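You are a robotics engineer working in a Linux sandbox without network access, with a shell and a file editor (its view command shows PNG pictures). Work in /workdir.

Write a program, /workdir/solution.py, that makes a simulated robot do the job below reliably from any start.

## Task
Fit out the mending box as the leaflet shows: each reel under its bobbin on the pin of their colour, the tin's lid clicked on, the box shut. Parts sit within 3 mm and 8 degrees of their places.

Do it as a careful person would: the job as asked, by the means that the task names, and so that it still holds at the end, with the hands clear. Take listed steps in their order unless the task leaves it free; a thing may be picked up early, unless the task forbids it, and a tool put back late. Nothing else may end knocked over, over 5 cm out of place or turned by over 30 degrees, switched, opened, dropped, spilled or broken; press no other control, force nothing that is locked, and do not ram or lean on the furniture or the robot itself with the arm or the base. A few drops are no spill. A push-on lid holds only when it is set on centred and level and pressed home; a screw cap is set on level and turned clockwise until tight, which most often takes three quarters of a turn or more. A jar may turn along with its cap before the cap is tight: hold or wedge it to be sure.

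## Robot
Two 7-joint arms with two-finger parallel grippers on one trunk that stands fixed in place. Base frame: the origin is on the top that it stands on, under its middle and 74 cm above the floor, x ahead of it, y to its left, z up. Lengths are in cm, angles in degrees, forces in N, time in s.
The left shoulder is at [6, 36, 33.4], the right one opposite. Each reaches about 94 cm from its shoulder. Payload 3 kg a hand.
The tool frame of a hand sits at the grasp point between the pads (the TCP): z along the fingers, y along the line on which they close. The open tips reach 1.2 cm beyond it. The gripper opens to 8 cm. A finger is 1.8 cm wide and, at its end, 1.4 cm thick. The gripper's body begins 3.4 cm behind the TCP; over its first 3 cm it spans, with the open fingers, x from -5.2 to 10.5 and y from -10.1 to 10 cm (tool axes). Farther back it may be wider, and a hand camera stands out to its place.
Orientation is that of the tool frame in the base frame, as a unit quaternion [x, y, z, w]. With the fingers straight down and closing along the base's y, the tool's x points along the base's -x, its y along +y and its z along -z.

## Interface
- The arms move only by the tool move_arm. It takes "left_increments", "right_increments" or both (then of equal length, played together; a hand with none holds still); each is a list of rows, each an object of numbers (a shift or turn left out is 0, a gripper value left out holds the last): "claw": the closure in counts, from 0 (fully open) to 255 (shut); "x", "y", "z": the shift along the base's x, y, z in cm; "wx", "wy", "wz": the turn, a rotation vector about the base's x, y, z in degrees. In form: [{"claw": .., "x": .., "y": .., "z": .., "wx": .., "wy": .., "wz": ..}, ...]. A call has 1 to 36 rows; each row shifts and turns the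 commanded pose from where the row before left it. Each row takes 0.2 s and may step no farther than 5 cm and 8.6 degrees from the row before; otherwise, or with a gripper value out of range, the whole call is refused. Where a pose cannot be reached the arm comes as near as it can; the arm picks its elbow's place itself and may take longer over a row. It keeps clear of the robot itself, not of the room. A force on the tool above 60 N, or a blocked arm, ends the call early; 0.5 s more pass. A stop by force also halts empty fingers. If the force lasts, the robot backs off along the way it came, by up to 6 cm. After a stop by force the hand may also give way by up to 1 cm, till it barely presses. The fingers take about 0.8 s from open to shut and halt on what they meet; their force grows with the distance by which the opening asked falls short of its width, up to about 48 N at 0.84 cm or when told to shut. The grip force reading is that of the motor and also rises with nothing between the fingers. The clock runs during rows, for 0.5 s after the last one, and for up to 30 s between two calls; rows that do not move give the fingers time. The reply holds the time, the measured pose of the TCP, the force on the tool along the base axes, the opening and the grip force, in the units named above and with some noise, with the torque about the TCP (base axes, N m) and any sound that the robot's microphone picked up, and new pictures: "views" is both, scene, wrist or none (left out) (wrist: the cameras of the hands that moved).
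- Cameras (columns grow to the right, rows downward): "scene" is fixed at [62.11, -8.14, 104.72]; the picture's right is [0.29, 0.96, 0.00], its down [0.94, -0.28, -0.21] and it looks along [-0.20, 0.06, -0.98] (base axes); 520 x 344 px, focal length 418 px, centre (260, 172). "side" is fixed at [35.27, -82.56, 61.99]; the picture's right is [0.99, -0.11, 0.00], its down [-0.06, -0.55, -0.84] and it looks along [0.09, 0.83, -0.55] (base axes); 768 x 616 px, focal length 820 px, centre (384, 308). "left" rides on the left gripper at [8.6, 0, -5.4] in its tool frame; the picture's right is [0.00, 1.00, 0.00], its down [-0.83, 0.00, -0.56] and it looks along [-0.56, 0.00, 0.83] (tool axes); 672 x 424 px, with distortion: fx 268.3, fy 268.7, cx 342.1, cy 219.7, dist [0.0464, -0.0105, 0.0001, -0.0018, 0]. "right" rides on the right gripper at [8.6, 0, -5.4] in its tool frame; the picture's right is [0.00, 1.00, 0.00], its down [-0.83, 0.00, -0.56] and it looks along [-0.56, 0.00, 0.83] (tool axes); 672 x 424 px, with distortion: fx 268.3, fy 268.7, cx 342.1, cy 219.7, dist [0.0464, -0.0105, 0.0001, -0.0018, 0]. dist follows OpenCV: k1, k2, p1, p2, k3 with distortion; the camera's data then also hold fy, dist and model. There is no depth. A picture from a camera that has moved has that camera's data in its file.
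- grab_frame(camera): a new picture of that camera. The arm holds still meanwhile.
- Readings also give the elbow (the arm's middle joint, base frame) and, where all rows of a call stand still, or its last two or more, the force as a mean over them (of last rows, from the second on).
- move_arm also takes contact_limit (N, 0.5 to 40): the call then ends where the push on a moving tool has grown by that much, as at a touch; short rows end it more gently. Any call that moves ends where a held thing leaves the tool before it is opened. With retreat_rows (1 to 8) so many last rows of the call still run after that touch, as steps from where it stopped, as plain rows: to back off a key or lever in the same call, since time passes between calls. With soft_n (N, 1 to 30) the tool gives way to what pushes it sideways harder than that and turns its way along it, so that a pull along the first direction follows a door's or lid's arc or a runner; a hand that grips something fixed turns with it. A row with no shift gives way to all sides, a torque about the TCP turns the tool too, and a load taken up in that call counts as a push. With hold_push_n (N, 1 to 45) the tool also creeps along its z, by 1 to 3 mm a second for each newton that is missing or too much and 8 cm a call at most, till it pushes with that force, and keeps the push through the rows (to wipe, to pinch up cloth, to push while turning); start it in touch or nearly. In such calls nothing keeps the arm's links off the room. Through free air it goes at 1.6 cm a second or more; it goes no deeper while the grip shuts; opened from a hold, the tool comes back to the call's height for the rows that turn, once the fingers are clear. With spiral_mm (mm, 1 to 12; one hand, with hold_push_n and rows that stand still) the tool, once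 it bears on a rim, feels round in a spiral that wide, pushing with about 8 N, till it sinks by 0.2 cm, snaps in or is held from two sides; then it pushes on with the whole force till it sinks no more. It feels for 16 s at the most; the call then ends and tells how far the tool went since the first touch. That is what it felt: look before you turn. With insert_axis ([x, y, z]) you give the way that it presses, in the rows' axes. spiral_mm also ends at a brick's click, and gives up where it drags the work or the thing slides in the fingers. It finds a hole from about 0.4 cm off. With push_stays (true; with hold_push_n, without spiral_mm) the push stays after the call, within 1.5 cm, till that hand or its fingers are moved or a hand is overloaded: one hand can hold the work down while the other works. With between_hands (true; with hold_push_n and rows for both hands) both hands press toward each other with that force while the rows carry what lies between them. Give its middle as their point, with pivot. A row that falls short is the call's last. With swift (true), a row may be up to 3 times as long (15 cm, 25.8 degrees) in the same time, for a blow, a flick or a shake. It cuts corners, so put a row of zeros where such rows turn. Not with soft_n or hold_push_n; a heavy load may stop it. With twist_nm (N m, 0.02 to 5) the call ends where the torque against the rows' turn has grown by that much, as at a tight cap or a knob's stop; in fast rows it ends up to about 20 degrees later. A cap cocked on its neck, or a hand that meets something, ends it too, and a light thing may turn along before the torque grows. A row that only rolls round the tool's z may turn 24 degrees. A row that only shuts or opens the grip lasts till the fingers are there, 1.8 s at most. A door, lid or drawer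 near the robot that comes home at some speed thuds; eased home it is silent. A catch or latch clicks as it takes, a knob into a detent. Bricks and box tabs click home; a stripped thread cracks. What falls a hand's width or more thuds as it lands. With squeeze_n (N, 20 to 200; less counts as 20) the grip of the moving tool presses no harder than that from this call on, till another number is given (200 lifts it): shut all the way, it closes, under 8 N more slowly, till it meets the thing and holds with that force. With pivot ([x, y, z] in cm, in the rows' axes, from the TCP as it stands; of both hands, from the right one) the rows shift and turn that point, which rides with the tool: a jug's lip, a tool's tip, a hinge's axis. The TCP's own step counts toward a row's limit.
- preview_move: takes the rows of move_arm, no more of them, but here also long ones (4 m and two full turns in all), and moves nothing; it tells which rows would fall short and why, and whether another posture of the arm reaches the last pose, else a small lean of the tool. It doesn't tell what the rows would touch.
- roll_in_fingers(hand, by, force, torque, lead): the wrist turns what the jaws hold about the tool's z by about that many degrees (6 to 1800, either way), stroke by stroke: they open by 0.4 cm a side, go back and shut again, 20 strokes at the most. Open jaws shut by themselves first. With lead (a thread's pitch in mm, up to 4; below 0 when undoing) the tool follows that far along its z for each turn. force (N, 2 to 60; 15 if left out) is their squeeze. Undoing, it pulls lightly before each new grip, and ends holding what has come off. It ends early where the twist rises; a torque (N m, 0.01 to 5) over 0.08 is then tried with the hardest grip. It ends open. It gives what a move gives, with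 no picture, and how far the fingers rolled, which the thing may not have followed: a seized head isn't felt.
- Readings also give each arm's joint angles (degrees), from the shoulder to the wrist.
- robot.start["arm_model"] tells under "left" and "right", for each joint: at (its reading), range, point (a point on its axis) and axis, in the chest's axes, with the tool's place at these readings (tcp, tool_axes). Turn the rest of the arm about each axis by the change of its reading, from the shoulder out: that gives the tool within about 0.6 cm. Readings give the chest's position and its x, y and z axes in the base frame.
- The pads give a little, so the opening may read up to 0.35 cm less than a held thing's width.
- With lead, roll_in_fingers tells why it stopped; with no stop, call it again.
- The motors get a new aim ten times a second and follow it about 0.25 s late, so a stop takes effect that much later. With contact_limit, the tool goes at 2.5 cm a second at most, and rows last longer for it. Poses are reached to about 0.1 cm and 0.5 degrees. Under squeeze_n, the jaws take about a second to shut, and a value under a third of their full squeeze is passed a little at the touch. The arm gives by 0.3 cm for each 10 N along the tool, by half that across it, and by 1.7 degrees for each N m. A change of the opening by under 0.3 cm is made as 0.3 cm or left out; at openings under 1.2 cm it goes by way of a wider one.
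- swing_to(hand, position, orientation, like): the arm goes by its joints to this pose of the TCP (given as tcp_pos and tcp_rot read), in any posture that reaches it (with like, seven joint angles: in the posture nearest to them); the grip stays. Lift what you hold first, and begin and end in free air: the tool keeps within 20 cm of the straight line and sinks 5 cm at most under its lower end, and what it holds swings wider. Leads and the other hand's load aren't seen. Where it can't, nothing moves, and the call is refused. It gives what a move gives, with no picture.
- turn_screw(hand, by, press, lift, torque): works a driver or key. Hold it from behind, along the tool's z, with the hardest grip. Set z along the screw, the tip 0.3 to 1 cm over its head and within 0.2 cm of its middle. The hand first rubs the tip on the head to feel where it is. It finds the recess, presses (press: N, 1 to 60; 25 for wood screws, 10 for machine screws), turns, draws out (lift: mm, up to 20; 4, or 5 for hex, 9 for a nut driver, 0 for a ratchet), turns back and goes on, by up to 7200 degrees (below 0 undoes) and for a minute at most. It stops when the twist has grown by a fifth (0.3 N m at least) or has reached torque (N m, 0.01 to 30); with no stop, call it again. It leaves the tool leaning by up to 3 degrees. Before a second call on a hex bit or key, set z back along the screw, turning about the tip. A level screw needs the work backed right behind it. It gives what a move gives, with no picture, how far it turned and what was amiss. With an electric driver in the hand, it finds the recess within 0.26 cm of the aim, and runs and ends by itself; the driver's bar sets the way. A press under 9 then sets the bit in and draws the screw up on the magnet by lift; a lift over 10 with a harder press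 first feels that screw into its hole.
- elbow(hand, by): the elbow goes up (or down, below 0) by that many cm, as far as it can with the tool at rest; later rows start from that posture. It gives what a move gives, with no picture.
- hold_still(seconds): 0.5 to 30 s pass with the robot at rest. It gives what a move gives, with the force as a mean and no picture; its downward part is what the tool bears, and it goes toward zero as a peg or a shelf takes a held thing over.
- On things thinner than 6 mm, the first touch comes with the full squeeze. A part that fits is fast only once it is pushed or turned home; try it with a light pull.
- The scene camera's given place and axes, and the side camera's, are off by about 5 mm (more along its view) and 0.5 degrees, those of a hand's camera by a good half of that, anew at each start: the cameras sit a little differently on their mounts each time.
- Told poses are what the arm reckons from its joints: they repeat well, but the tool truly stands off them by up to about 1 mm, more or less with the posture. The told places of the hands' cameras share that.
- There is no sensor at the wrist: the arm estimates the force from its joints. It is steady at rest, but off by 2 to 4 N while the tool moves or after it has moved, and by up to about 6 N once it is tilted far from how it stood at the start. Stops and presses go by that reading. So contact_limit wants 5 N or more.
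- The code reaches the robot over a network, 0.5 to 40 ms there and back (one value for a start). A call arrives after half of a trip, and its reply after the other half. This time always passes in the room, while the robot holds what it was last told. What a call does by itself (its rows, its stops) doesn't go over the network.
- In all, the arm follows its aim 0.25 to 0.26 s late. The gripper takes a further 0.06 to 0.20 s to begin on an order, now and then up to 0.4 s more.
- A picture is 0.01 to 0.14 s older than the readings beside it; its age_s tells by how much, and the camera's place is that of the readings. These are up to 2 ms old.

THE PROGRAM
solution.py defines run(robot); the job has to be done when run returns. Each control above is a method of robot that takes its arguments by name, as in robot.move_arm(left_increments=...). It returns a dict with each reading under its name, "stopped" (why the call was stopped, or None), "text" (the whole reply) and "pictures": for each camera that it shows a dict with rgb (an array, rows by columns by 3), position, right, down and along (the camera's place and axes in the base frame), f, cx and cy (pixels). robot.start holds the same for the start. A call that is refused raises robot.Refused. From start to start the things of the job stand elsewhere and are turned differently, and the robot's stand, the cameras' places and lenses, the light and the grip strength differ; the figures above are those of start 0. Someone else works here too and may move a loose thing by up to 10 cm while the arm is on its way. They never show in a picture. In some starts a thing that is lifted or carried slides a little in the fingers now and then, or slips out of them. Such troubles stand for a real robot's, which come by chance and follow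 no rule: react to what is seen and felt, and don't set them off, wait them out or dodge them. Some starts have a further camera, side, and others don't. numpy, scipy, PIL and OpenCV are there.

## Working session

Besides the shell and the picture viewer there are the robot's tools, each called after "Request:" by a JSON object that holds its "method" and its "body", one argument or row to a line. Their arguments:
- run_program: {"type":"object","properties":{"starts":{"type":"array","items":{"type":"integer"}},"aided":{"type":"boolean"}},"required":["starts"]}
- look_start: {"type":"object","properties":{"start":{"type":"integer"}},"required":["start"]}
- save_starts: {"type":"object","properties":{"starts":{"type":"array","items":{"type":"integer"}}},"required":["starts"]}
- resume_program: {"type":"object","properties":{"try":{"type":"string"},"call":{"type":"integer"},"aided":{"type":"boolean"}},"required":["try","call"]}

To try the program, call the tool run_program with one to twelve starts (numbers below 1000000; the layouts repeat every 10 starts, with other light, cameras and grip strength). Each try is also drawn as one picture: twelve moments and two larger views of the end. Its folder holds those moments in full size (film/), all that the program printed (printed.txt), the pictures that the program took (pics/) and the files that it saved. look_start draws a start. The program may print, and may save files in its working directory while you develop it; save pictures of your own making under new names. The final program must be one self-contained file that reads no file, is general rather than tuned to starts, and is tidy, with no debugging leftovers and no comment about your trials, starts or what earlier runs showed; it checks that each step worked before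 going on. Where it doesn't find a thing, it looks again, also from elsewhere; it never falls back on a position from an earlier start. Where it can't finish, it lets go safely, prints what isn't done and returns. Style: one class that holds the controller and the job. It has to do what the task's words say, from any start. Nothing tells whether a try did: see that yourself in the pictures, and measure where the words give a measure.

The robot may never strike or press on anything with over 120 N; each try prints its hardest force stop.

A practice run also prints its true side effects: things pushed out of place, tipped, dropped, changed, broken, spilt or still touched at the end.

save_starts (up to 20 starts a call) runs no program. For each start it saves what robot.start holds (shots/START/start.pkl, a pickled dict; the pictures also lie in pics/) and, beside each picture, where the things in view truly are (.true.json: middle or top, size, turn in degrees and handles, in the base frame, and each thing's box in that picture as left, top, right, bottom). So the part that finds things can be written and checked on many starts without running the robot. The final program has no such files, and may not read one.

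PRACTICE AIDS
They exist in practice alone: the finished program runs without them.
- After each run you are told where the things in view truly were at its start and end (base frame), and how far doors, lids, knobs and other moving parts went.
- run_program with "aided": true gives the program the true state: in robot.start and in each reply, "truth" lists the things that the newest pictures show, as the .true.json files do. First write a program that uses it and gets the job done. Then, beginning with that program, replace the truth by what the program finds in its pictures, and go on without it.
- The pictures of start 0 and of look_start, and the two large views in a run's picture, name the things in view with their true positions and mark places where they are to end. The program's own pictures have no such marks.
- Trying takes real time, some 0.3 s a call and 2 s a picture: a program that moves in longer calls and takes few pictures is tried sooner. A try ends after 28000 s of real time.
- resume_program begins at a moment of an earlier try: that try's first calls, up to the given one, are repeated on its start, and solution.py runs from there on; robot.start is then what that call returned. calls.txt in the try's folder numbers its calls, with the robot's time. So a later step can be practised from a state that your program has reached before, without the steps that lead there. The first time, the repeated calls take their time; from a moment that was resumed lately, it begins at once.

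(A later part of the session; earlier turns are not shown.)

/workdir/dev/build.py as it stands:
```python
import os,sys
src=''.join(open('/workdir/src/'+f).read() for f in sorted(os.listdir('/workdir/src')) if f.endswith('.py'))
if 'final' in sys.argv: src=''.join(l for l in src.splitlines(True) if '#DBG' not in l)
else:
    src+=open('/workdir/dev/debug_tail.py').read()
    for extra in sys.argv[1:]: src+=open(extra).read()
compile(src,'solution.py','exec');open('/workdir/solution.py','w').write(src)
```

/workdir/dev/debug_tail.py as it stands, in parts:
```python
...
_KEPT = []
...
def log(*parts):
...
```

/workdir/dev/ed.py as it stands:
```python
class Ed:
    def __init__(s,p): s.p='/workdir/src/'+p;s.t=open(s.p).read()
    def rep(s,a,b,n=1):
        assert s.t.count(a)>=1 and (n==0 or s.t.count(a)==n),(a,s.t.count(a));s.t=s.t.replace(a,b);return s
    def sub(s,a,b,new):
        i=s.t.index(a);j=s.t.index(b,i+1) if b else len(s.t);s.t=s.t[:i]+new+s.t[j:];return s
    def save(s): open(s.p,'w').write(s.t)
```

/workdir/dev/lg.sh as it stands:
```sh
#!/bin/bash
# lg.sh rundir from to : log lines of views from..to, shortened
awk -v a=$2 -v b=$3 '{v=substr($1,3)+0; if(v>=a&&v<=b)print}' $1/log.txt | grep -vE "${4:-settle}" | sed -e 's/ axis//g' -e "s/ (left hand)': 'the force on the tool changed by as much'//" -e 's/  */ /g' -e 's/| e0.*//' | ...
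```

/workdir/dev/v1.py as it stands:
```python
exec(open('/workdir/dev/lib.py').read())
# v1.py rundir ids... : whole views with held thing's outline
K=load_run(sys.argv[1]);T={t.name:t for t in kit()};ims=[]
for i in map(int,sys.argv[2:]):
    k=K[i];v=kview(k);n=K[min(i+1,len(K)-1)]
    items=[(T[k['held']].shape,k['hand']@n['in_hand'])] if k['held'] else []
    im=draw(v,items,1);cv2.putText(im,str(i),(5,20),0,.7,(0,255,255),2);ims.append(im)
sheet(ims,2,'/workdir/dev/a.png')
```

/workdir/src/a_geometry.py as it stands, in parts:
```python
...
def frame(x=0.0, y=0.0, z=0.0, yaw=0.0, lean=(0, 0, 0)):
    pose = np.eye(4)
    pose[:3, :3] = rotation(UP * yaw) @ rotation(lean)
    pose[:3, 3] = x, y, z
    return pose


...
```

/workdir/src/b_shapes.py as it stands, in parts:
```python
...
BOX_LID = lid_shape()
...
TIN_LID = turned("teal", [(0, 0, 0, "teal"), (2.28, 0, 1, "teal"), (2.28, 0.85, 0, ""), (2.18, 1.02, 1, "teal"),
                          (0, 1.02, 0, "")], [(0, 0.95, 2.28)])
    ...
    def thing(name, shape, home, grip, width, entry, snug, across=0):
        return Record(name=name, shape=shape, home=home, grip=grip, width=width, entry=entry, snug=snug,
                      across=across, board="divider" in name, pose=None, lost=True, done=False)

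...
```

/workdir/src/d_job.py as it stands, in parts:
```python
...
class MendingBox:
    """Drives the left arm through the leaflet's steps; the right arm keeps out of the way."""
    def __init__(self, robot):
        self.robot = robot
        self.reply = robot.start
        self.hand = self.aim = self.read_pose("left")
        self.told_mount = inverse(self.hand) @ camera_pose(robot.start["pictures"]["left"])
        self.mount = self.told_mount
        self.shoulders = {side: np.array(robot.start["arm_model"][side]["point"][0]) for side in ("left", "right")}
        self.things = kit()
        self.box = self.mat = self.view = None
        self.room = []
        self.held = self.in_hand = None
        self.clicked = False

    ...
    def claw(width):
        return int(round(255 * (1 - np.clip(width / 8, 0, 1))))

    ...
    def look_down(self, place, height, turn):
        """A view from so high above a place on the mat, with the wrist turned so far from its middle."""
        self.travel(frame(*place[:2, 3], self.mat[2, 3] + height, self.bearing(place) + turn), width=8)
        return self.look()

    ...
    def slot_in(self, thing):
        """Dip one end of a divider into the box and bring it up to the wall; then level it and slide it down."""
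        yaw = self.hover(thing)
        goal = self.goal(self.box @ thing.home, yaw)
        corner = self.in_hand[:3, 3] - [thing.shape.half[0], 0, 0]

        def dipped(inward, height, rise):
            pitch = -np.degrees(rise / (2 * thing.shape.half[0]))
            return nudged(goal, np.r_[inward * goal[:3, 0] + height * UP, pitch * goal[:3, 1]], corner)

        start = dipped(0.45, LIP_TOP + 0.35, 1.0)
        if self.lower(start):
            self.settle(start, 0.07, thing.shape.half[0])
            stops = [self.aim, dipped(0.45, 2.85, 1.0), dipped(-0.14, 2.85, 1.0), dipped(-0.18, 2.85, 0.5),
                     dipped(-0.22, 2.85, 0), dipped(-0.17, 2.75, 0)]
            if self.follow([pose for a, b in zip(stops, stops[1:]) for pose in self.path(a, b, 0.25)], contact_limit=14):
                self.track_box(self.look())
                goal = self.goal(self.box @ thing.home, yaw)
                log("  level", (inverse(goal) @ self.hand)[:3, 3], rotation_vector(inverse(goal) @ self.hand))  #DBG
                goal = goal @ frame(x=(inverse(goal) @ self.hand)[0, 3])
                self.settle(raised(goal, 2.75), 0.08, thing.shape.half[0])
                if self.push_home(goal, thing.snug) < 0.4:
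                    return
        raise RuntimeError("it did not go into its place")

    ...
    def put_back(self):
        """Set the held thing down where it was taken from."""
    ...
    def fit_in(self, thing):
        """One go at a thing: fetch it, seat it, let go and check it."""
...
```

Request:
{"method": "run_program", "body": {
  "starts": [5,6,7,12,13,14,15,16],
  "aided": true
}}

```text
start 5: the program ran to its end; ended at 144 s after 77 calls; force stops 0; side effects: none; picture: runs/007_start5/film.png
truly, at the start (base frame, cm): long divider middle [51.1, -3.2, 1.5], turned 42.0 degrees; short divider middle [49.5, -12.1, 1.5], turned 42.0 degrees; short divider middle [63.1, 0.4, 1.5], turned 42.0 degrees; red cotton reel middle [59.6, 31.1, 1.8], turned 42.0 degrees; red wound bobbin middle [59.5, 22.8, 0.6], turned 42.0 degrees; yellow cotton reel middle [51.2, 23.4, 1.8], turned 42.0 degrees; yellow wound bobbin middle [67.9, 30.5, 0.6], turned 42.0 degrees; green cotton reel middle [63.8, 34.9, 1.8], turned 42.0 degrees; green wound bobbin middle [55.3, 19.0, 0.6], turned 42.0 degrees; blue cotton reel middle [55.4, 27.2, 1.8], turned 42.0 degrees; blue wound bobbin middle [63.7, 26.7, 0.6], turned 42.0 degrees; pincushion middle [71.8, 24.6, 1.8], turned 42.0 degrees; round tape measure middle [60.7, 14.5, 0.9], turned 42.0 degrees; thread wax cake middle [76.8, 19.1, 0.9], turned 42.0 degrees; button tin middle [66.2, 19.5, 1.2], turned 42.0 degrees; thimble middle [67.6, 10.6, 1.1], turned 42.0 degrees
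truly, at the end (base frame, cm): long divider middle [42.2, 6.9, 2.0], turned 42.0 degrees; short divider middle [45.2, 9.6, 2.0], turned 132.0 degrees; short divider middle [39.3, 4.2, 2.0], turned 133.0 degrees; red cotton reel middle [59.6, 31.1, 1.8], turned 42.0 degrees; red wound bobbin middle [59.5, 22.8, 0.6], turned 42.0 degrees; yellow cotton reel middle [51.2, 23.4, 1.8], turned 42.0 degrees; yellow wound bobbin middle [67.9, 30.5, 0.6], turned 42.0 degrees; green cotton reel middle [63.8, 34.9, 1.8], turned 42.0 degrees; green wound bobbin middle [55.3, 19.0, 0.6], turned 42.0 degrees; blue cotton reel middle [55.4, 27.2, 1.8], turned 42.0 degrees; blue wound bobbin middle [63.7, 26.7, 0.6], turned 42.0 degrees; pincushion middle [71.8, 24.6, 1.8], turned 42.0 degrees; round tape measure middle [60.7, 14.5, 0.9], turned 42.0 degrees; thread wax cake middle [76.8, 19.1, 0.9], turned 42.0 degrees; button tin middle [66.2, 19.5, 1.2], turned 42.0 degrees; thimble middle [67.6, 10.6, 1.1], turned 42.0 degrees

start 6: the program ran to its end; ended at 141 s after 69 calls; force stops 0; side effects: none; picture: runs/007_start6/film.png
truly, at the start (base frame, cm): long divider middle [51.0, -2.9, 1.8], turned 42.0 degrees; short divider middle [49.3, -11.8, 1.8], turned 42.0 degrees; short divider middle [63.0, 0.5, 1.8], turned 42.0 degrees; red cotton reel middle [59.8, 31.3, 2.1], turned 42.0 degrees; red wound bobbin middle [59.6, 23.0, 0.9], turned 42.0 degrees; yellow cotton reel middle [51.4, 23.7, 2.1], turned 42.0 degrees; yellow wound bobbin middle [68.1, 30.6, 0.9], turned 42.0 degrees; green cotton reel middle [64.1, 35.1, 2.1], turned 42.0 degrees; green wound bobbin middle [55.4, 19.2, 0.9], turned 42.0 degrees; blue cotton reel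 middle [55.6, 27.5, 2.1], turned 42.0 degrees; blue wound bobbin middle [63.9, 26.8, 0.9], turned 42.0 degrees; pincushion middle [71.9, 24.7, 2.1], turned 42.0 degrees; round tape measure middle [60.8, 14.7, 1.2], turned 42.0 degrees; thread wax cake middle [77.0, 19.1, 1.2], turned 42.0 degrees; button tin middle [66.4, 19.7, 1.5], turned 42.0 degrees; thimble middle [67.7, 10.8, 1.4], turned 42.0 degrees
truly, at the end (base frame, cm): long divider middle [42.3, 7.0, 2.3], turned 42.0 degrees; short divider middle [45.3, 9.7, 2.3], turned 132.0 degrees; short divider middle [39.3, 4.3, 2.3], turned 132.0 degrees; red cotton reel middle [59.8, 31.3, 2.1], turned 42.0 degrees; red wound bobbin middle [59.6, 23.0, 0.9], turned 42.0 degrees; yellow cotton reel middle [51.4, 23.7, 2.1], turned 42.0 degrees; yellow wound bobbin middle [68.1, 30.6, 0.9], turned 42.0 degrees; green cotton reel middle [64.1, 35.1, 2.1], turned 42.0 degrees; green wound bobbin middle [55.4, 19.2, 0.9], turned 42.0 degrees; blue cotton reel middle [55.6, 27.5, 2.1], turned 42.0 degrees; blue wound bobbin middle [63.9, 26.8, 0.9], turned 42.0 degrees; pincushion middle [71.9, 24.7, 2.1], turned 42.0 degrees; round tape measure middle [60.8, 14.7, 1.2], turned 42.0 degrees; thread wax cake middle [77.0, 19.1, 1.2], turned 42.0 degrees; button tin middle [66.4, 19.7, 1.5], turned 42.0 degrees; thimble middle [67.7, 10.8, 1.4], turned 42.0 degrees

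start 7: the program ran to its end; ended at 171 s after 87 calls; force stops 0; side effects: none; picture: runs/007_start7/film.png
truly, at the start (base frame, cm): long divider middle [45.3, -6.4, 2.0], turned 40.0 degrees; short divider middle [43.3, -15.2, 2.0], turned 40.0 degrees; short divider middle [57.5, -3.5, 2.0], turned 40.0 degrees; red cotton reel middle [55.5, 27.4, 2.3], turned 40.0 degrees; red wound bobbin middle [54.9, 19.2, 1.1], turned 40.0 degrees; yellow cotton reel middle [46.7, 20.1, 2.3], turned 40.0 degrees; yellow wound bobbin middle [63.7, 26.4, 1.1], turned 40.0 degrees; green cotton reel middle [59.9, 31.1, 2.3], turned 40.0 degrees; green wound bobbin middle [50.6, 15.5, 1.1], turned 40.0 degrees; blue cotton reel middle [51.1, 23.8, 2.3], turned 40.0 degrees; blue wound bobbin middle [59.3, 22.8, 1.1], turned 40.0 degrees; pincushion middle [67.3, 20.3, 2.3], turned 40.0 degrees; round tape measure middle [55.8, 10.8, 1.4], turned 40.0 degrees; thread wax cake middle [72.1, 14.6, 1.4], turned 40.0 degrees; button tin middle [61.6, 15.6, 1.7], turned 40.0 degrees; thimble middle [62.5, 6.6, 1.6], turned 40.0 degrees
truly, at the end (base frame, cm): long divider middle [36.9, 3.8, 2.5], turned 40.0 degrees; short divider middle [43.3, -15.3, 2.0], turned 40.0 degrees; short divider middle [33.8, 1.2, 2.5], turned 130.0 degrees; red cotton reel middle [55.5, 27.4, 2.3], turned 40.0 degrees; red wound bobbin middle [54.9, 19.2, 1.1], turned 40.0 degrees; yellow cotton reel middle [46.7, 20.1, 2.3], turned 40.0 degrees; yellow wound bobbin middle [63.7, 26.4, 1.1], turned 40.0 degrees; green cotton reel middle [59.9, 31.1, 2.3], turned 40.0 degrees; green wound bobbin middle [50.6, 15.5, 1.1], turned 40.0 degrees; blue cotton reel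 middle [51.1, 23.8, 2.3], turned 40.0 degrees; blue wound bobbin middle [59.3, 22.8, 1.1], turned 40.0 degrees; pincushion middle [67.3, 20.3, 2.3], turned 40.0 degrees; round tape measure middle [55.8, 10.8, 1.4], turned 40.0 degrees; thread wax cake middle [72.1, 14.6, 1.4], turned 40.0 degrees; button tin middle [61.6, 15.6, 1.7], turned 40.0 degrees; thimble middle [62.5, 6.6, 1.6], turned 40.0 degrees
second short divider: it did not go into its place
second short divider: it is not between the fingers
second short divider: it is not between the fingers
Stopped, as the second short divider could not be fitted. Not done: second short divider, red reel, yellow reel, green reel, blue reel, red bobbin, yellow bobbin, green bobbin, blue bobbin, thimble, wax cake, pincushion, button tin, tape measure, tin's lid, box's lid

start 12: the program ran to its end; ended at 142 s after 73 calls; force stops 0; side effects: none; picture: runs/007_start12/film.png
truly, at the start (base frame, cm): long divider middle [47.0, -6.0, 2.3], turned 38.0 degrees; short divider middle [44.7, -14.8, 2.3], turned 38.0 degrees; short divider middle [59.2, -3.4, 2.3], turned 38.0 degrees; red cotton reel middle [57.9, 27.5, 2.6], turned 38.0 degrees; red wound bobbin middle [57.1, 19.3, 1.4], turned 38.0 degrees; yellow cotton reel middle [48.9, 20.5, 2.6], turned 38.0 degrees; yellow wound bobbin middle [66.1, 26.4, 1.4], turned 38.0 degrees; green cotton reel middle [62.3, 31.1, 2.6], turned 38.0 degrees; green wound bobbin middle [52.7, 15.8, 1.4], turned 38.0 degrees; blue cotton reel middle [53.4, 24.0, 2.6], turned 38.0 degrees; blue wound bobbin middle [61.6, 22.8, 1.4], turned 38.0 degrees; pincushion middle [69.5, 20.2, 2.5], turned 38.0 degrees; round tape measure middle [57.8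, 10.9, 1.7], turned 38.0 degrees; thread wax cake middle [74.2, 14.3, 1.7], turned 38.0 degrees; button tin middle [63.7, 15.6, 1.9], turned 38.0 degrees; thimble middle [64.4, 6.6, 1.9], turned 38.0 degrees
truly, at the end (base frame, cm): long divider middle [38.8, 4.3, 2.8], turned 39.0 degrees; short divider middle [42.0, 6.8, 2.8], turned 129.0 degrees; short divider middle [35.7, 1.8, 2.8], turned 129.0 degrees; red cotton reel middle [57.9, 27.5, 2.6], turned 38.0 degrees; red wound bobbin middle [57.1, 19.3, 1.4], turned 38.0 degrees; yellow cotton reel middle [48.9, 20.5, 2.6], turned 38.0 degrees; yellow wound bobbin middle [66.1, 26.4, 1.4], turned 38.0 degrees; green cotton reel middle [62.3, 31.1, 2.6], turned 38.0 degrees; green wound bobbin middle [52.7, 15.8, 1.4], turned 38.0 degrees; blue cotton reel middle [53.4, 24.0, 2.6], turned 38.0 degrees; blue wound bobbin middle [61.6, 22.8, 1.4], turned 38.0 degrees; pincushion middle [69.6, 20.2, 2.5], turned 38.0 degrees; round tape measure middle [57.8, 10.9, 1.7], turned 38.0 degrees; thread wax cake middle [74.2, 14.3, 1.7], turned 38.0 degrees; button tin middle [63.7, 15.6, 1.9], turned 38.0 degrees; thimble middle [64.4, 6.6, 1.9], turned 38.0 degrees

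start 13: the program ran to its end; ended at 139 s after 72 calls; force stops 0; side effects: none; picture: runs/007_start13/film.png
truly, at the start (base frame, cm): long divider middle [46.4, -4.1, 2.0], turned 42.0 degrees; short divider middle [44.7, -13.0, 2.0], turned 42.0 degrees; short divider middle [58.4, -0.8, 2.0], turned 42.0 degrees; red cotton reel middle [55.4, 30.0, 2.3], turned 42.0 degrees; red wound bobbin middle [55.1, 21.8, 1.1], turned 42.0 degrees; yellow cotton reel middle [46.9, 22.5, 2.3], turned 42.0 degrees; yellow wound bobbin middle [63.7, 29.3, 1.1], turned 42.0 degrees; green cotton reel middle [59.7, 33.8, 2.3], turned 42.0 degrees; green wound bobbin middle [50.9, 18.0, 1.1], turned 42.0 degrees; blue cotton reel middle [51.2, 26.2, 2.3], turned 42.0 degrees; blue wound bobbin middle [59.4, 25.5, 1.1], turned 42.0 degrees; pincushion middle [67.5, 23.4, 2.3], turned 42.0 degrees; round tape measure middle [56.3, 13.4, 1.4], turned 42.0 degrees; thread wax cake middle [72.5, 17.8, 1.4], turned 42.0 degrees; button tin middle [61.9, 18.4, 1.7], turned 42.0 degrees; thimble middle [63.1, 9.5, 1.6], turned 42.0 degrees
truly, at the end (base frame, cm): long divider middle [37.7, 6.0, 2.5], turned 42.0 degrees; short divider middle [40.6, 8.6, 2.5], turned 132.0 degrees; short divider middle [34.7, 3.3, 2.5], turned 132.0 degrees; red cotton reel middle [55.4, 30.0, 2.3], turned 42.0 degrees; red wound bobbin middle [55.1, 21.8, 1.1], turned 42.0 degrees; yellow cotton reel middle [46.9, 22.5, 2.3], turned 42.0 degrees; yellow wound bobbin middle [63.7, 29.3, 1.1], turned 42.0 degrees; green cotton reel middle [59.7, 33.8, 2.3], turned 42.0 degrees; green wound bobbin middle [50.9, 18.0, 1.1], turned 42.0 degrees; blue cotton reel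 middle [51.2, 26.2, 2.3], turned 42.0 degrees; blue wound bobbin middle [59.4, 25.5, 1.1], turned 42.0 degrees; pincushion middle [67.5, 23.4, 2.3], turned 42.0 degrees; round tape measure middle [56.3, 13.4, 1.4], turned 42.0 degrees; thread wax cake middle [72.5, 17.8, 1.4], turned 42.0 degrees; button tin middle [61.9, 18.4, 1.7], turned 42.0 degrees; thimble middle [63.1, 9.5, 1.6], turned 42.0 degrees

start 14: the program ran to its end; ended at 140 s after 73 calls; force stops 0; side effects: none; picture: runs/007_start14/film.png
truly, at the start (base frame, cm): long divider middle [51.6, 0.1, 1.6], turned 42.0 degrees; short divider middle [49.9, -8.8, 1.6], turned 42.0 degrees; short divider middle [63.7, 3.5, 1.6], turned 42.0 degrees; red cotton reel middle [60.6, 34.3, 1.9], turned 42.0 degrees; red wound bobbin middle [60.3, 26.0, 0.7], turned 42.0 degrees; yellow cotton reel middle [52.1, 26.7, 1.9], turned 42.0 degrees; yellow wound bobbin middle [68.9, 33.6, 0.7], turned 42.0 degrees; green cotton reel middle [64.9, 38.1, 1.9], turned 42.0 degrees; green wound bobbin middle [56.1, 22.2, 0.7], turned 42.0 degrees; blue cotton reel middle [56.3, 30.5, 1.9], turned 42.0 degrees; blue wound bobbin middle [64.6, 29.8, 0.7], turned 42.0 degrees; pincushion middle [72.7, 27.6, 1.8], turned 42.0 degrees; round tape measure middle [61.5, 17.6, 1.0], turned 42.0 degrees; thread wax cake middle [77.7, 22.0, 1.0], turned 42.0 degrees; button tin middle [67.1, 22.6, 1.2], turned 42.0 degrees; thimble middle [68.3, 13.7, 1.2], turned 42.0 degrees
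truly, at the end (base frame, cm): long divider middle [43.0, 10.1, 2.1], turned 42.0 degrees; short divider middle [46.0, 12.7, 2.1], turned 132.0 degrees; short divider middle [40.0, 7.4, 2.1], turned 132.0 degrees; red cotton reel middle [60.6, 34.3, 1.9], turned 42.0 degrees; red wound bobbin middle [60.3, 26.0, 0.7], turned 42.0 degrees; yellow cotton reel middle [52.1, 26.7, 1.9], turned 42.0 degrees; yellow wound bobbin middle [68.9, 33.6, 0.7], turned 42.0 degrees; green cotton reel middle [64.9, 38.1, 1.9], turned 42.0 degrees; green wound bobbin middle [56.1, 22.2, 0.7], turned 42.0 degrees; blue cotton reel middle [56.3, 30.5, 1.9], turned 42.0 degrees; blue wound bobbin middle [64.6, 29.8, 0.7], turned 42.0 degrees; pincushion middle [72.7, 27.6, 1.8], turned 42.0 degrees; round tape measure middle [61.5, 17.6, 1.0], turned 42.0 degrees; thread wax cake middle [77.7, 22.0, 1.0], turned 42.0 degrees; button tin middle [67.1, 22.6, 1.2], turned 42.0 degrees; thimble middle [68.4, 13.7, 1.2], turned 42.0 degrees

start 15: the program ran to its end; ended at 144 s after 72 calls; force stops 0; side effects: none; picture: runs/007_start15/film.png
truly, at the start (base frame, cm): long divider middle [51.1, -3.2, 1.5], turned 42.0 degrees; short divider middle [49.5, -12.1, 1.5], turned 42.0 degrees; short divider middle [63.1, 0.4, 1.5], turned 42.0 degrees; red cotton reel middle [59.6, 31.1, 1.8], turned 42.0 degrees; red wound bobbin middle [59.5, 22.8, 0.6], turned 42.0 degrees; yellow cotton reel middle [51.2, 23.4, 1.8], turned 42.0 degrees; yellow wound bobbin middle [67.9, 30.5, 0.6], turned 42.0 degrees; green cotton reel middle [63.8, 34.9, 1.8], turned 42.0 degrees; green wound bobbin middle [55.3, 19.0, 0.6], turned 42.0 degrees; blue cotton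 reel middle [55.4, 27.2, 1.8], turned 42.0 degrees; blue wound bobbin middle [63.7, 26.7, 0.6], turned 42.0 degrees; pincushion middle [71.8, 24.6, 1.8], turned 42.0 degrees; round tape measure middle [60.7, 14.5, 0.9], turned 42.0 degrees; thread wax cake middle [76.8, 19.1, 0.9], turned 42.0 degrees; button tin middle [66.2, 19.5, 1.2], turned 42.0 degrees; thimble middle [67.6, 10.6, 1.1], turned 42.0 degrees
truly, at the end (base frame, cm): long divider middle [42.2, 6.7, 2.0], turned 42.0 degrees; short divider middle [45.2, 9.4, 2.0], turned 133.0 degrees; short divider middle [39.3, 3.9, 2.0], turned 133.0 degrees; red cotton reel middle [59.6, 31.1, 1.8], turned 42.0 degrees; red wound bobbin middle [59.5, 22.8, 0.6], turned 42.0 degrees; yellow cotton reel middle [51.2, 23.4, 1.8], turned 42.0 degrees; yellow wound bobbin middle [67.9, 30.5, 0.6], turned 42.0 degrees; green cotton reel middle [63.8, 34.9, 1.8], turned 42.0 degrees; green wound bobbin middle [55.3, 19.0, 0.6], turned 42.0 degrees; blue cotton reel middle [55.4, 27.2, 1.8], turned 42.0 degrees; blue wound bobbin middle [63.7, 26.7, 0.6], turned 42.0 degrees; pincushion middle [71.8, 24.6, 1.8], turned 42.0 degrees; round tape measure middle [60.7, 14.5, 0.9], turned 42.0 degrees; thread wax cake middle [76.8, 19.1, 0.9], turned 42.0 degrees; button tin middle [66.2, 19.5, 1.2], turned 42.0 degrees; thimble middle [67.6, 10.6, 1.1], turned 42.0 degrees

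start 16: the program ran to its end; ended at 145 s after 73 calls; force stops 0; side effects: none; picture: runs/007_start16/film.png
truly, at the start (base frame, cm): long divider middle [51.0, -2.9, 1.8], turned 42.0 degrees; short divider middle [49.3, -11.8, 1.8], turned 42.0 degrees; short divider middle [63.0, 0.5, 1.8], turned 42.0 degrees; red cotton reel middle [59.8, 31.3, 2.1], turned 42.0 degrees; red wound bobbin middle [59.6, 23.0, 0.9], turned 42.0 degrees; yellow cotton reel middle [51.4, 23.7, 2.1], turned 42.0 degrees; yellow wound bobbin middle [68.1, 30.6, 0.9], turned 42.0 degrees; green cotton reel middle [64.1, 35.1, 2.1], turned 42.0 degrees; green wound bobbin middle [55.4, 19.2, 0.9], turned 42.0 degrees; blue cotton reel middle [55.6, 27.5, 2.1], turned 42.0 degrees; blue wound bobbin middle [63.9, 26.8, 0.9], turned 42.0 degrees; pincushion middle [71.9, 24.7, 2.1], turned 42.0 degrees; round tape measure middle [60.8, 14.7, 1.2], turned 42.0 degrees; thread wax cake middle [77.0, 19.1, 1.2], turned 42.0 degrees; button tin middle [66.4, 19.7, 1.5], turned 42.0 degrees; thimble middle [67.7, 10.8, 1.4], turned 42.0 degrees
truly, at the end (base frame, cm): long divider middle [42.4, 7.1, 2.3], turned 42.0 degrees; short divider middle [45.4, 9.7, 2.3], turned 132.0 degrees; short divider middle [39.4, 4.5, 2.3], turned 132.0 degrees; red cotton reel middle [59.8, 31.3, 2.1], turned 42.0 degrees; red wound bobbin middle [59.6, 23.0, 0.9], turned 42.0 degrees; yellow cotton reel middle [51.4, 23.7, 2.1], turned 42.0 degrees; yellow wound bobbin middle [68.1, 30.6, 0.9], turned 42.0 degrees; green cotton reel middle [64.1, 35.1, 2.1], turned 42.0 degrees; green wound bobbin middle [55.4, 19.2, 0.9], turned 42.0 degrees; blue cotton reel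 middle [55.6, 27.5, 2.1], turned 42.0 degrees; blue wound bobbin middle [63.9, 26.8, 0.9], turned 42.0 degrees; pincushion middle [72.0, 24.7, 2.1], turned 42.0 degrees; round tape measure middle [60.8, 14.7, 1.2], turned 42.0 degrees; thread wax cake middle [77.0, 19.1, 1.2], turned 42.0 degrees; button tin middle [66.4, 19.7, 1.5], turned 42.0 degrees; thimble middle [67.7, 10.8, 1.4], turned 42.0 degrees
```

```bash
cd /workdir; for s in 5 6 7 12 13 14 15 16; do echo "-- $s"; grep -E "level|inserted|pushed|result|TROUBLE|locate" runs/007_start$s/log.txt | sed -e 's/ axis//g; s/  */ /g; s/\[ /[/g; s/\[0. 0.\]//' | awk '{printf "%s%s", ($2=="locate"?"\n":" "), substr($0,index($0,$2))}' | sed -e 's/\[[-0-9.]*, [-0-9.]*, [-0-9.]*\] 0\.[0-9]*//g; s/ c[01]\.[0-9]*//g; s/result.*//' ; echo; done; dev/lg.sh runs/007_start7 21 40
```

```text
-- 5

locate e0.71 [-0.05 -0.02 0.01] yaw 0.0  level [0.07 0.05 2.71] [-0.14 -0.3 0.35] inserted [0.1 0.01 0.07]  
locate e0.77 [-0.07 -0.04 0.02] yaw -0.1  level [-0.08 -0.05 2.76] [0.07 0.14 0.13] inserted [0.02 -0.07 0.01]  
locate e0.76 [-0.04 0.01 0.01] yaw 0.0  level [-0.06 -0.02 2.71] [-0.23 0.26 -0.09] inserted [-0.01 -0.03 0.04]  
-- 6

locate e0.68 [0.02 0. 0.02] yaw 0.2  level [-0.1 -0.03 2.77] [0.16 -0.27 -0.01] inserted [0.03 -0.02 -0.04]  
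locate e0.69 [-0.01 0.01 0.02] yaw 0.1  level [-0.08 0.04 2.73] [-0.09 0.08 0.12] inserted [-0.01 0.04 0.02]  
locate e0.70 [-0.01 0.02 0.02] yaw 0.1  level [-0.09 -0.02 2.76] [0.21 -0.07 -0.11] inserted [0.05 0.05 -0.03]  
-- 7

locate e0.76 [0.05 -0.03 -0.02] yaw -0.1  level [-0.09 0. 2.79] [-0.01 -0.1 0.09] inserted [-0.03 0.04 0.08]  
locate e0.77 [0.05 -0.02 0. ] yaw -0.1  level [-0.08 -0.07 2.62] [0.24 -0.48 0.09] inserted [0.07 -0.02 0.09]  
locate e0.81 [0.06 -0.06 0. ] yaw -0.3  level [-0.08 -0.04 2.77] [-0.02 -0.02 -0.12] inserted [0.04 0.07 0.45]  pushed [-0.01 -0.02 0.47]  TROUBLE it did not go into its place
locate e0.52 [0.16 0.27 -0. ] yaw -0.2 [-0. -0.] TROUBLE it is not between the fingers
locate e0.56 [-0. 0.01 -0.01] yaw 0.0  TROUBLE it is not between the fingers
-- 12

locate e0.70 [0.04 -0.01 0.02] yaw -0.1  level [-0.07 -0. 2.7 ] [0.23 0.27 0.12] inserted [-0.02 0. 0.04]  
locate e0.74 [0.02 -0. 0.01] yaw -0.2  level [-0.08 -0.01 2.69] [-0.24 -0.15 0.01] inserted [-0.02 -0.02 0.02]  
locate e0.74 [0.05 0.01 -0. ] yaw -0.2  level [-0.09 0.03 2.76] [0.14 -0.24 -0.1 ] inserted [-0.01 -0.01 0.02]  
-- 13

locate e0.75 [-0.02 -0.06 0.01] yaw 0.3  level [-0.06 -0.04 2.69] [-0.09 -0.07 0.17] inserted [0.05 0.05 0.06]  
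locate e0.77 [-0.1 -0.04 0.02] yaw 0.2  level [-0.02 -0.12 2.76] [0.11 0.07 0.09] inserted [0.04 0.09 0.03]  
locate e0.77 [-0.11 -0.05 0.02] yaw 0.5  level [-0.07 -0.02 2.73] [-0.15 -0.2 -0.19] inserted [0.03 -0.02 0.13]  pushed [0.12 -0.01 0.11]  
-- 14

locate e0.73 [0.01 -0. 0. ] yaw -0.0  level [-0.08 0.06 2.76] [0.01 0.26 0. ] inserted [0.01 0.01 0.02]  
locate e0.76 [0. 0.02 0.01] yaw -0.0  level [-0.01 0.01 2.66] [-0.14 0.01 0.28] inserted [0.01 0.03 0.12]  pushed [0.07 0.03 0.13]  
locate e0.72 [-0.01 -0.01 -0. ] yaw -0.0  level [-0.07 0.03 2.72] [0.41 -0.1 -0.07] inserted [0.08 0.04 0.03]  
-- 15

locate e0.72 [0.05 -0.02 0.01] yaw -0.1  level [-0.04 0.06 2.78] [0.1 0.1 0.06] inserted [-0.04 0.03 0.04]  
locate e0.76 [0.08 -0.02 0.01] yaw -0.2  level [-0.13 -0.01 2.7 ] [0.17 0.01 0.25] inserted [0.03 -0.04 0.05]  
locate e0.75 [0.08 0.02 0.01] yaw -0.2  level [-0.1 -0. 2.74] [0.22 -0.41 -0.34] inserted [0.04 0.06 -0.03]  
-- 16

locate e0.66 [0. -0.04 0.02] yaw 0.0  level [-0.07 0.06 2.8 ] [0.29 0.2 0.08] inserted [-0.07 0.02 -0.05]  
locate e0.69 [-0.02 -0.02 0.02] yaw 0.2  level [-0.09 0.05 2.74] [-0.31 -0.26 -0.08] inserted [0.07 -0.01 -0.01]  
locate e0.65 [-0.02 -0.02 0.01] yaw -0.0  level [0.07 -0.07 2.73] [-0.1 0.2 0.04] inserted [-0.1 -0.06 1.43]  pushed [0.01 -0.01 0.24]  
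[v21] locate e0.81 c1.00 [ 0.06 -0.06 0. ] yaw -0.3 [0. 0.]
[v22] low 68 e0.86 c1.00 [0. 0.03 0.04] yaw 0.0 [0. 0.]
[v22] gripped 0.31 63.90 [ 1.62 -0.01 -2.58]
[v23] in hand e0.77 c1.00 [ 1.62 0. -2.58] yaw 179.9 [ 0.4 -0.1]
[v23] place yaw -89.89 35.31 3.45
[v24] in hand e0.60 c1.00 [ 1.62 0. -2.58] yaw 179.9 [ 0.4 -0.1]
[v24] track box 748 e0.69 c0.79 [-0.01 0.04 0.02] yaw -0.1 [0. 0.]
[v25] track box 577 e0.68 c0.73 [ 0.01 0.07 -0.01] yaw 0.2 [0. 0.]
[v25] level [-0.08 -0.04 2.77] [-0.02 -0.02 -0.12]
[v25] NOTE 135.80 {'stopped in row 12} [-0.1, -0.8, -0.1]
[v25] inserted [0.04 0.07 0.45] [-0.1, -0.8, -0.1] 0.28
[v25] NOTE 137.40 {'stopped in row 6} [-0.4, -1.5, 0.3]
[v25] pushed [-0.01 -0.02 0.47] [-0.4, -1.5, 0.3] 0.28
[v25] TROUBLE it did not go into its place
[v25] == second short divider 137.40
[v25] place yaw -179.78 -42.79 4.71
[v26] in hand e0.72 c0.82 [ 1.62 0.01 -2.58] yaw 179.9 [ 0.4 -0.1]
[v26] NOTE 146.40 {'stopped in row 7} [0.8, -1.6, -0.3]
[v27] track box 955 e0.57 c0.96 [-0.04 0.03 0.02] yaw 0.0 [0. 0.]
[v27] vantage [130, 130, 130]
[v28] locate e0.52 c1.00 [ 0.16 0.27 -0. ] yaw -0.2 [-0. -0.]
[v29] low 68 e-0.05 c0.35 [0.04 0.05 0.07] yaw 0.0 [0. 0.]
[v29] TROUBLE it is not between the fingers
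[v29] == second short divider 158.20
[v30] track box 951 e0.58 c0.90 [-0.03 0. 0.03] yaw -0.0 [0. 0.]
[v30] vantage [130, 130, 130]
[v31] locate e0.56 c1.00 [-0. 0.01 -0.01] yaw 0.0 [0. 0.]
[v32] low 68 e-0.05 c0.35 [0.02 0.03 0.04] yaw -0.0 [-0. -0.]
[v32] TROUBLE it is not between the fingers
```

```bash
cd /workdir && python3 dev/v1.py runs/007_start7 23 24 25 26 28 29
```

```text
(no output)
```

View /workdir/dev/a.png

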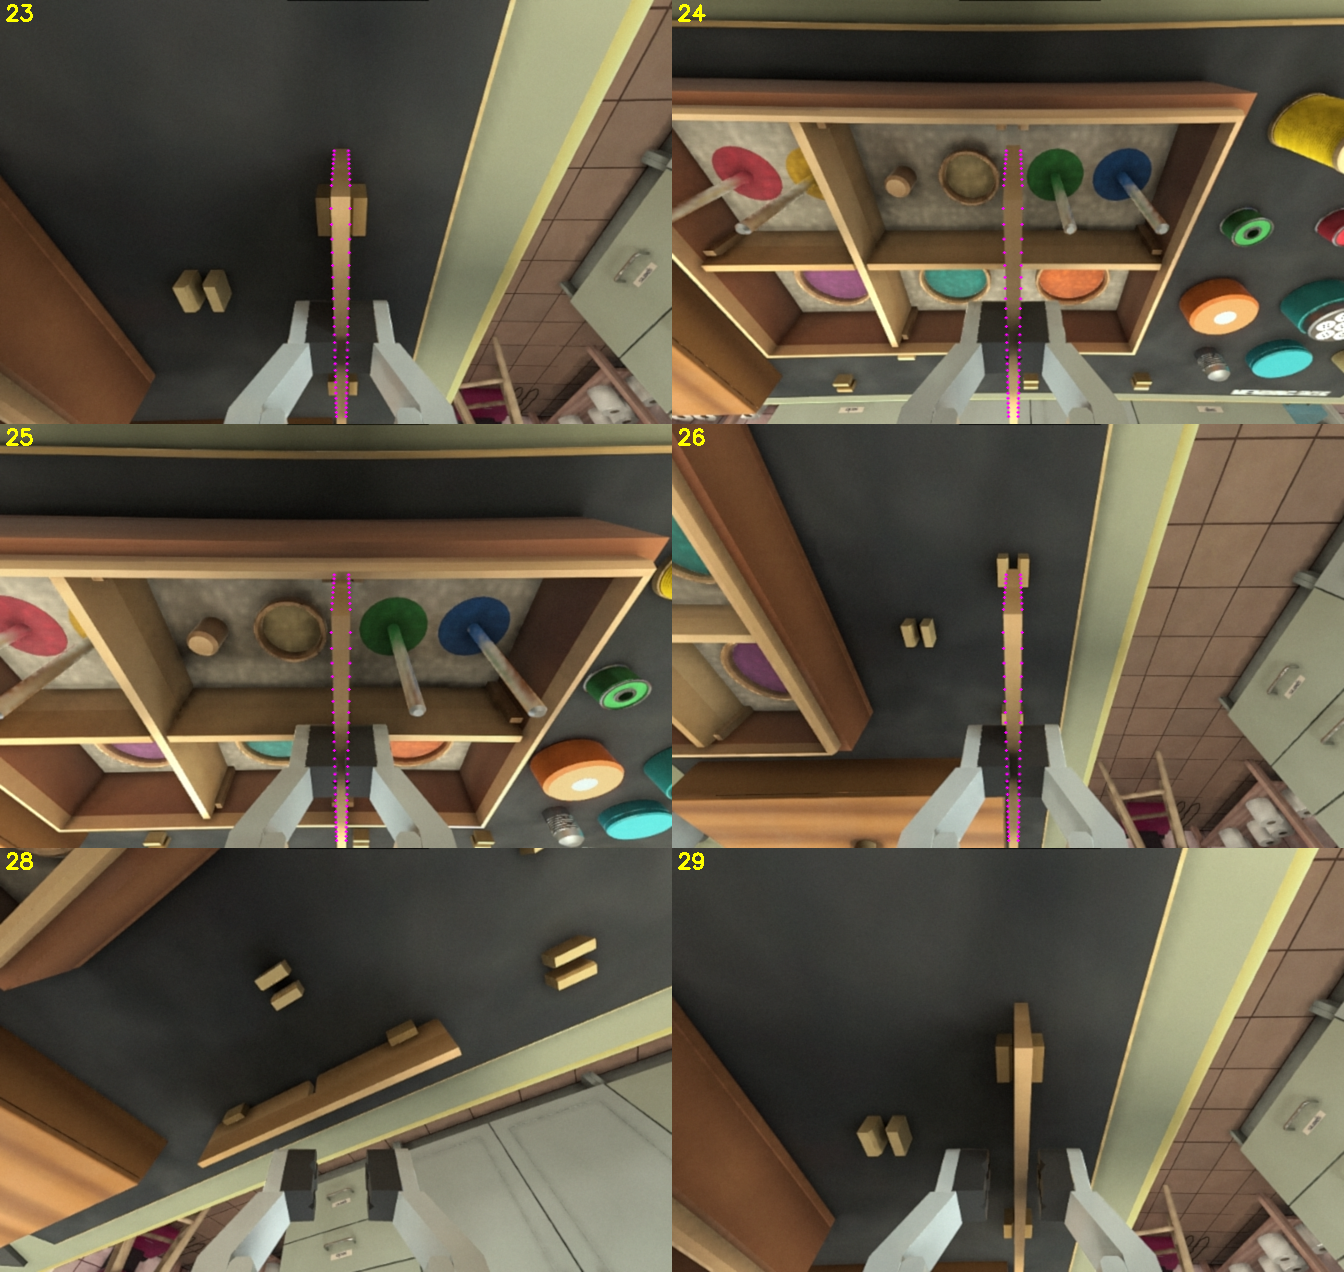

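```bash
cd /workdir && for d in runs/005* runs/006*; do grep -q "slipped" $d/log.txt && { echo $d; grep -B5 -A6 -m1 "slipped" $d/log.txt | sed -e 's/ axis//g; s/  */ /g' | cut -c1-200; }; done; ls runs/006_start4; grep -n -i "left the tool" runs/006_start*/calls.txt | cut -c1-400; sed -n 100,103p runs/006_start4/calls.txt | cut -c1-300
```

```text
runs/006_start4
[v98] settle [-0.07 -0.02 -0.06] [ 0.05 -0.1 0.2 ]
[v98] gripped 2.04 20.90 [ 0.07 0. -1.29]
[v99] in hand e0.57 c0.96 [ 0.06 -0. -1.29] yaw 91.5 [0.1 0. ] | e0.60 c0.96 [ 0.05 -0.01 -1.29] yaw 91.5 [0.1 0.1]
[v99] place yaw -171.70 -63.35 4.67
[v99] NOTE 345.30 {'stopped in row 15 (left hand)': 'the held thing left the tool; the comman'} [0.3, -1.3, -2.3]
[v99] TROUBLE it slipped out of the fingers
[v99] == blue bobbin 345.30
[v100] track box 911 e0.52 c0.79 [ 0.04 0.07 -0. ] yaw -0.0 [0. 0.]
[v102] spot blue bobbin e0.68 c0.90 [14.74 2.87 -0.03] yaw -0.0 [0. 0.] []
[v103] locate e0.67 c1.00 [ 0.05 -0.04 0.01] yaw -0.0 [0. 0.]
[v104] low e0.00 c0.00 [-0.01 0. 0.01] yaw -0.0 [0. 0.]
[v104] TROUBLE it is not between the fingers
runs/006_start9
[v64] settle [ 0.04 0.02 -0.04] [-0.27 -0.03 -0.06]
[v64] gripped 2.44 20.00 [-0.04 0. -2.96]
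[v65] in hand e0.56 c1.00 [-0.04 -0. -2.96] yaw -129.3 [ 0. -0.3] | e0.56 c1.00 [-0.03 -0.02 -2.97] yaw -129.3 [ 0.1 -0. ]
[v65] place yaw 179.07 -65.92 4.22
[v65] NOTE 241.20 {'stopped in row 7 (left hand)': 'the held thing left the tool; the comman'} [-0.7, 2.6, 0.0]
[v65] TROUBLE it slipped out of the fingers
[v65] == blue reel 241.20
[v66] track box 908 e0.47 c0.84 [-0.01 0.01 -0.02] yaw -0.0 [0. 0.]
[v68] spot blue reel e0.66 c0.99 [23.53 6.43 0.04] yaw 0.0 [0. 0.] []
[v69] locate e0.69 c1.00 [-0.04 -0.01 0. ] yaw 0.0 [0. 0.]
[v70] low e0.66 c1.00 [ 0. 0.01 -0. ] yaw 0.0 [0. 0.]
[v70] settle [-0.02 -0.03 -0.09] [ 0.3 0.01 -0.31]
calls.txt
film
film.png
kept.pkl
log.txt
pics
printed.txt
solution.py
100 149.0 s move_arm
101 149.0 s grab_frame
102 150.5 s move_arm
103 150.5 s grab_frame
```

```bash
cd /workdir && cat > dev/x_dropdata.py <<'EOF'


_work, _play, _keep = MendingBox.work_on, MendingBox.play, keep
_DROP = Record(armed=False, dice=None)


def keep(job, view):
    _keep(job, view)
    _KEPT[-1]["truth"] = job.reply.get("truth")
    _KEPT[-1]["dropped"] = getattr(_DROP, "now", None)


def _playing(self, rows, **options):
    if _DROP.armed and self.held and len(rows) > 6:
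        _DROP.armed = False
        rows[int(_DROP.dice.integers(2, min(len(rows), 34)))]["claw"] = self.claw(self.width + 0.6)
        self.held.lost, self.held = True, None
        _play(self, rows, **options)
        raise RuntimeError("dropped")
    return _play(self, rows, **options)


def _working(self, thing):
    if _DROP.dice is None:
        _DROP.dice = np.random.default_rng(int(self.robot.start["pictures"]["left"]["rgb"].sum()))
    forced = "bobbin" in thing.name and not self.things[self.things.index(thing) - 4].done
    forced |= thing.shape is TIN_LID and not self.things[14].done
    _DROP.armed = forced or thing.shape is BOX_LID or (not thing.board and _DROP.dice.random() < 0.7)
    start = thing.pose
    log("==", thing.name, _DROP.armed)
    try:
        self.fit_in(thing)
    except RuntimeError as trouble:
        log("TROUBLE", trouble)
        if self.held:
            self.put_back()
        if str(trouble) == "dropped":
            place = frame(*(0.5 * start[:3, 3] + 0.5 * self.hand[:3, 3]))
            _DROP.now = thing.name
            for turn in (-135, -45, 45, 135):
                self.look_down(place, 15 if thing.shape is BOX_LID else 13, turn)
            _DROP.now = None
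    pickle.dump(_KEPT, open("kept.pkl", "wb"))


MendingBox.work_on, MendingBox.play = _working, _playing
EOF
sed -i 's/self.things\[self.things.index(thing) - 4\]/self.things[[t.name for t in self.things].index(thing.name) - 4]/' dev/x_dropdata.py
cat > /tmp/e2.py <<'EOF'
exec(open('/workdir/dev/ed.py').read())
Ed('d_job.py').rep("thing.snug) < 0.4:","thing.snug) < 1.0:").save()
EOF
python3 /tmp/e2.py; python3 dev/build.py dev/x_dropdata.py
```

```text
(no output)
```

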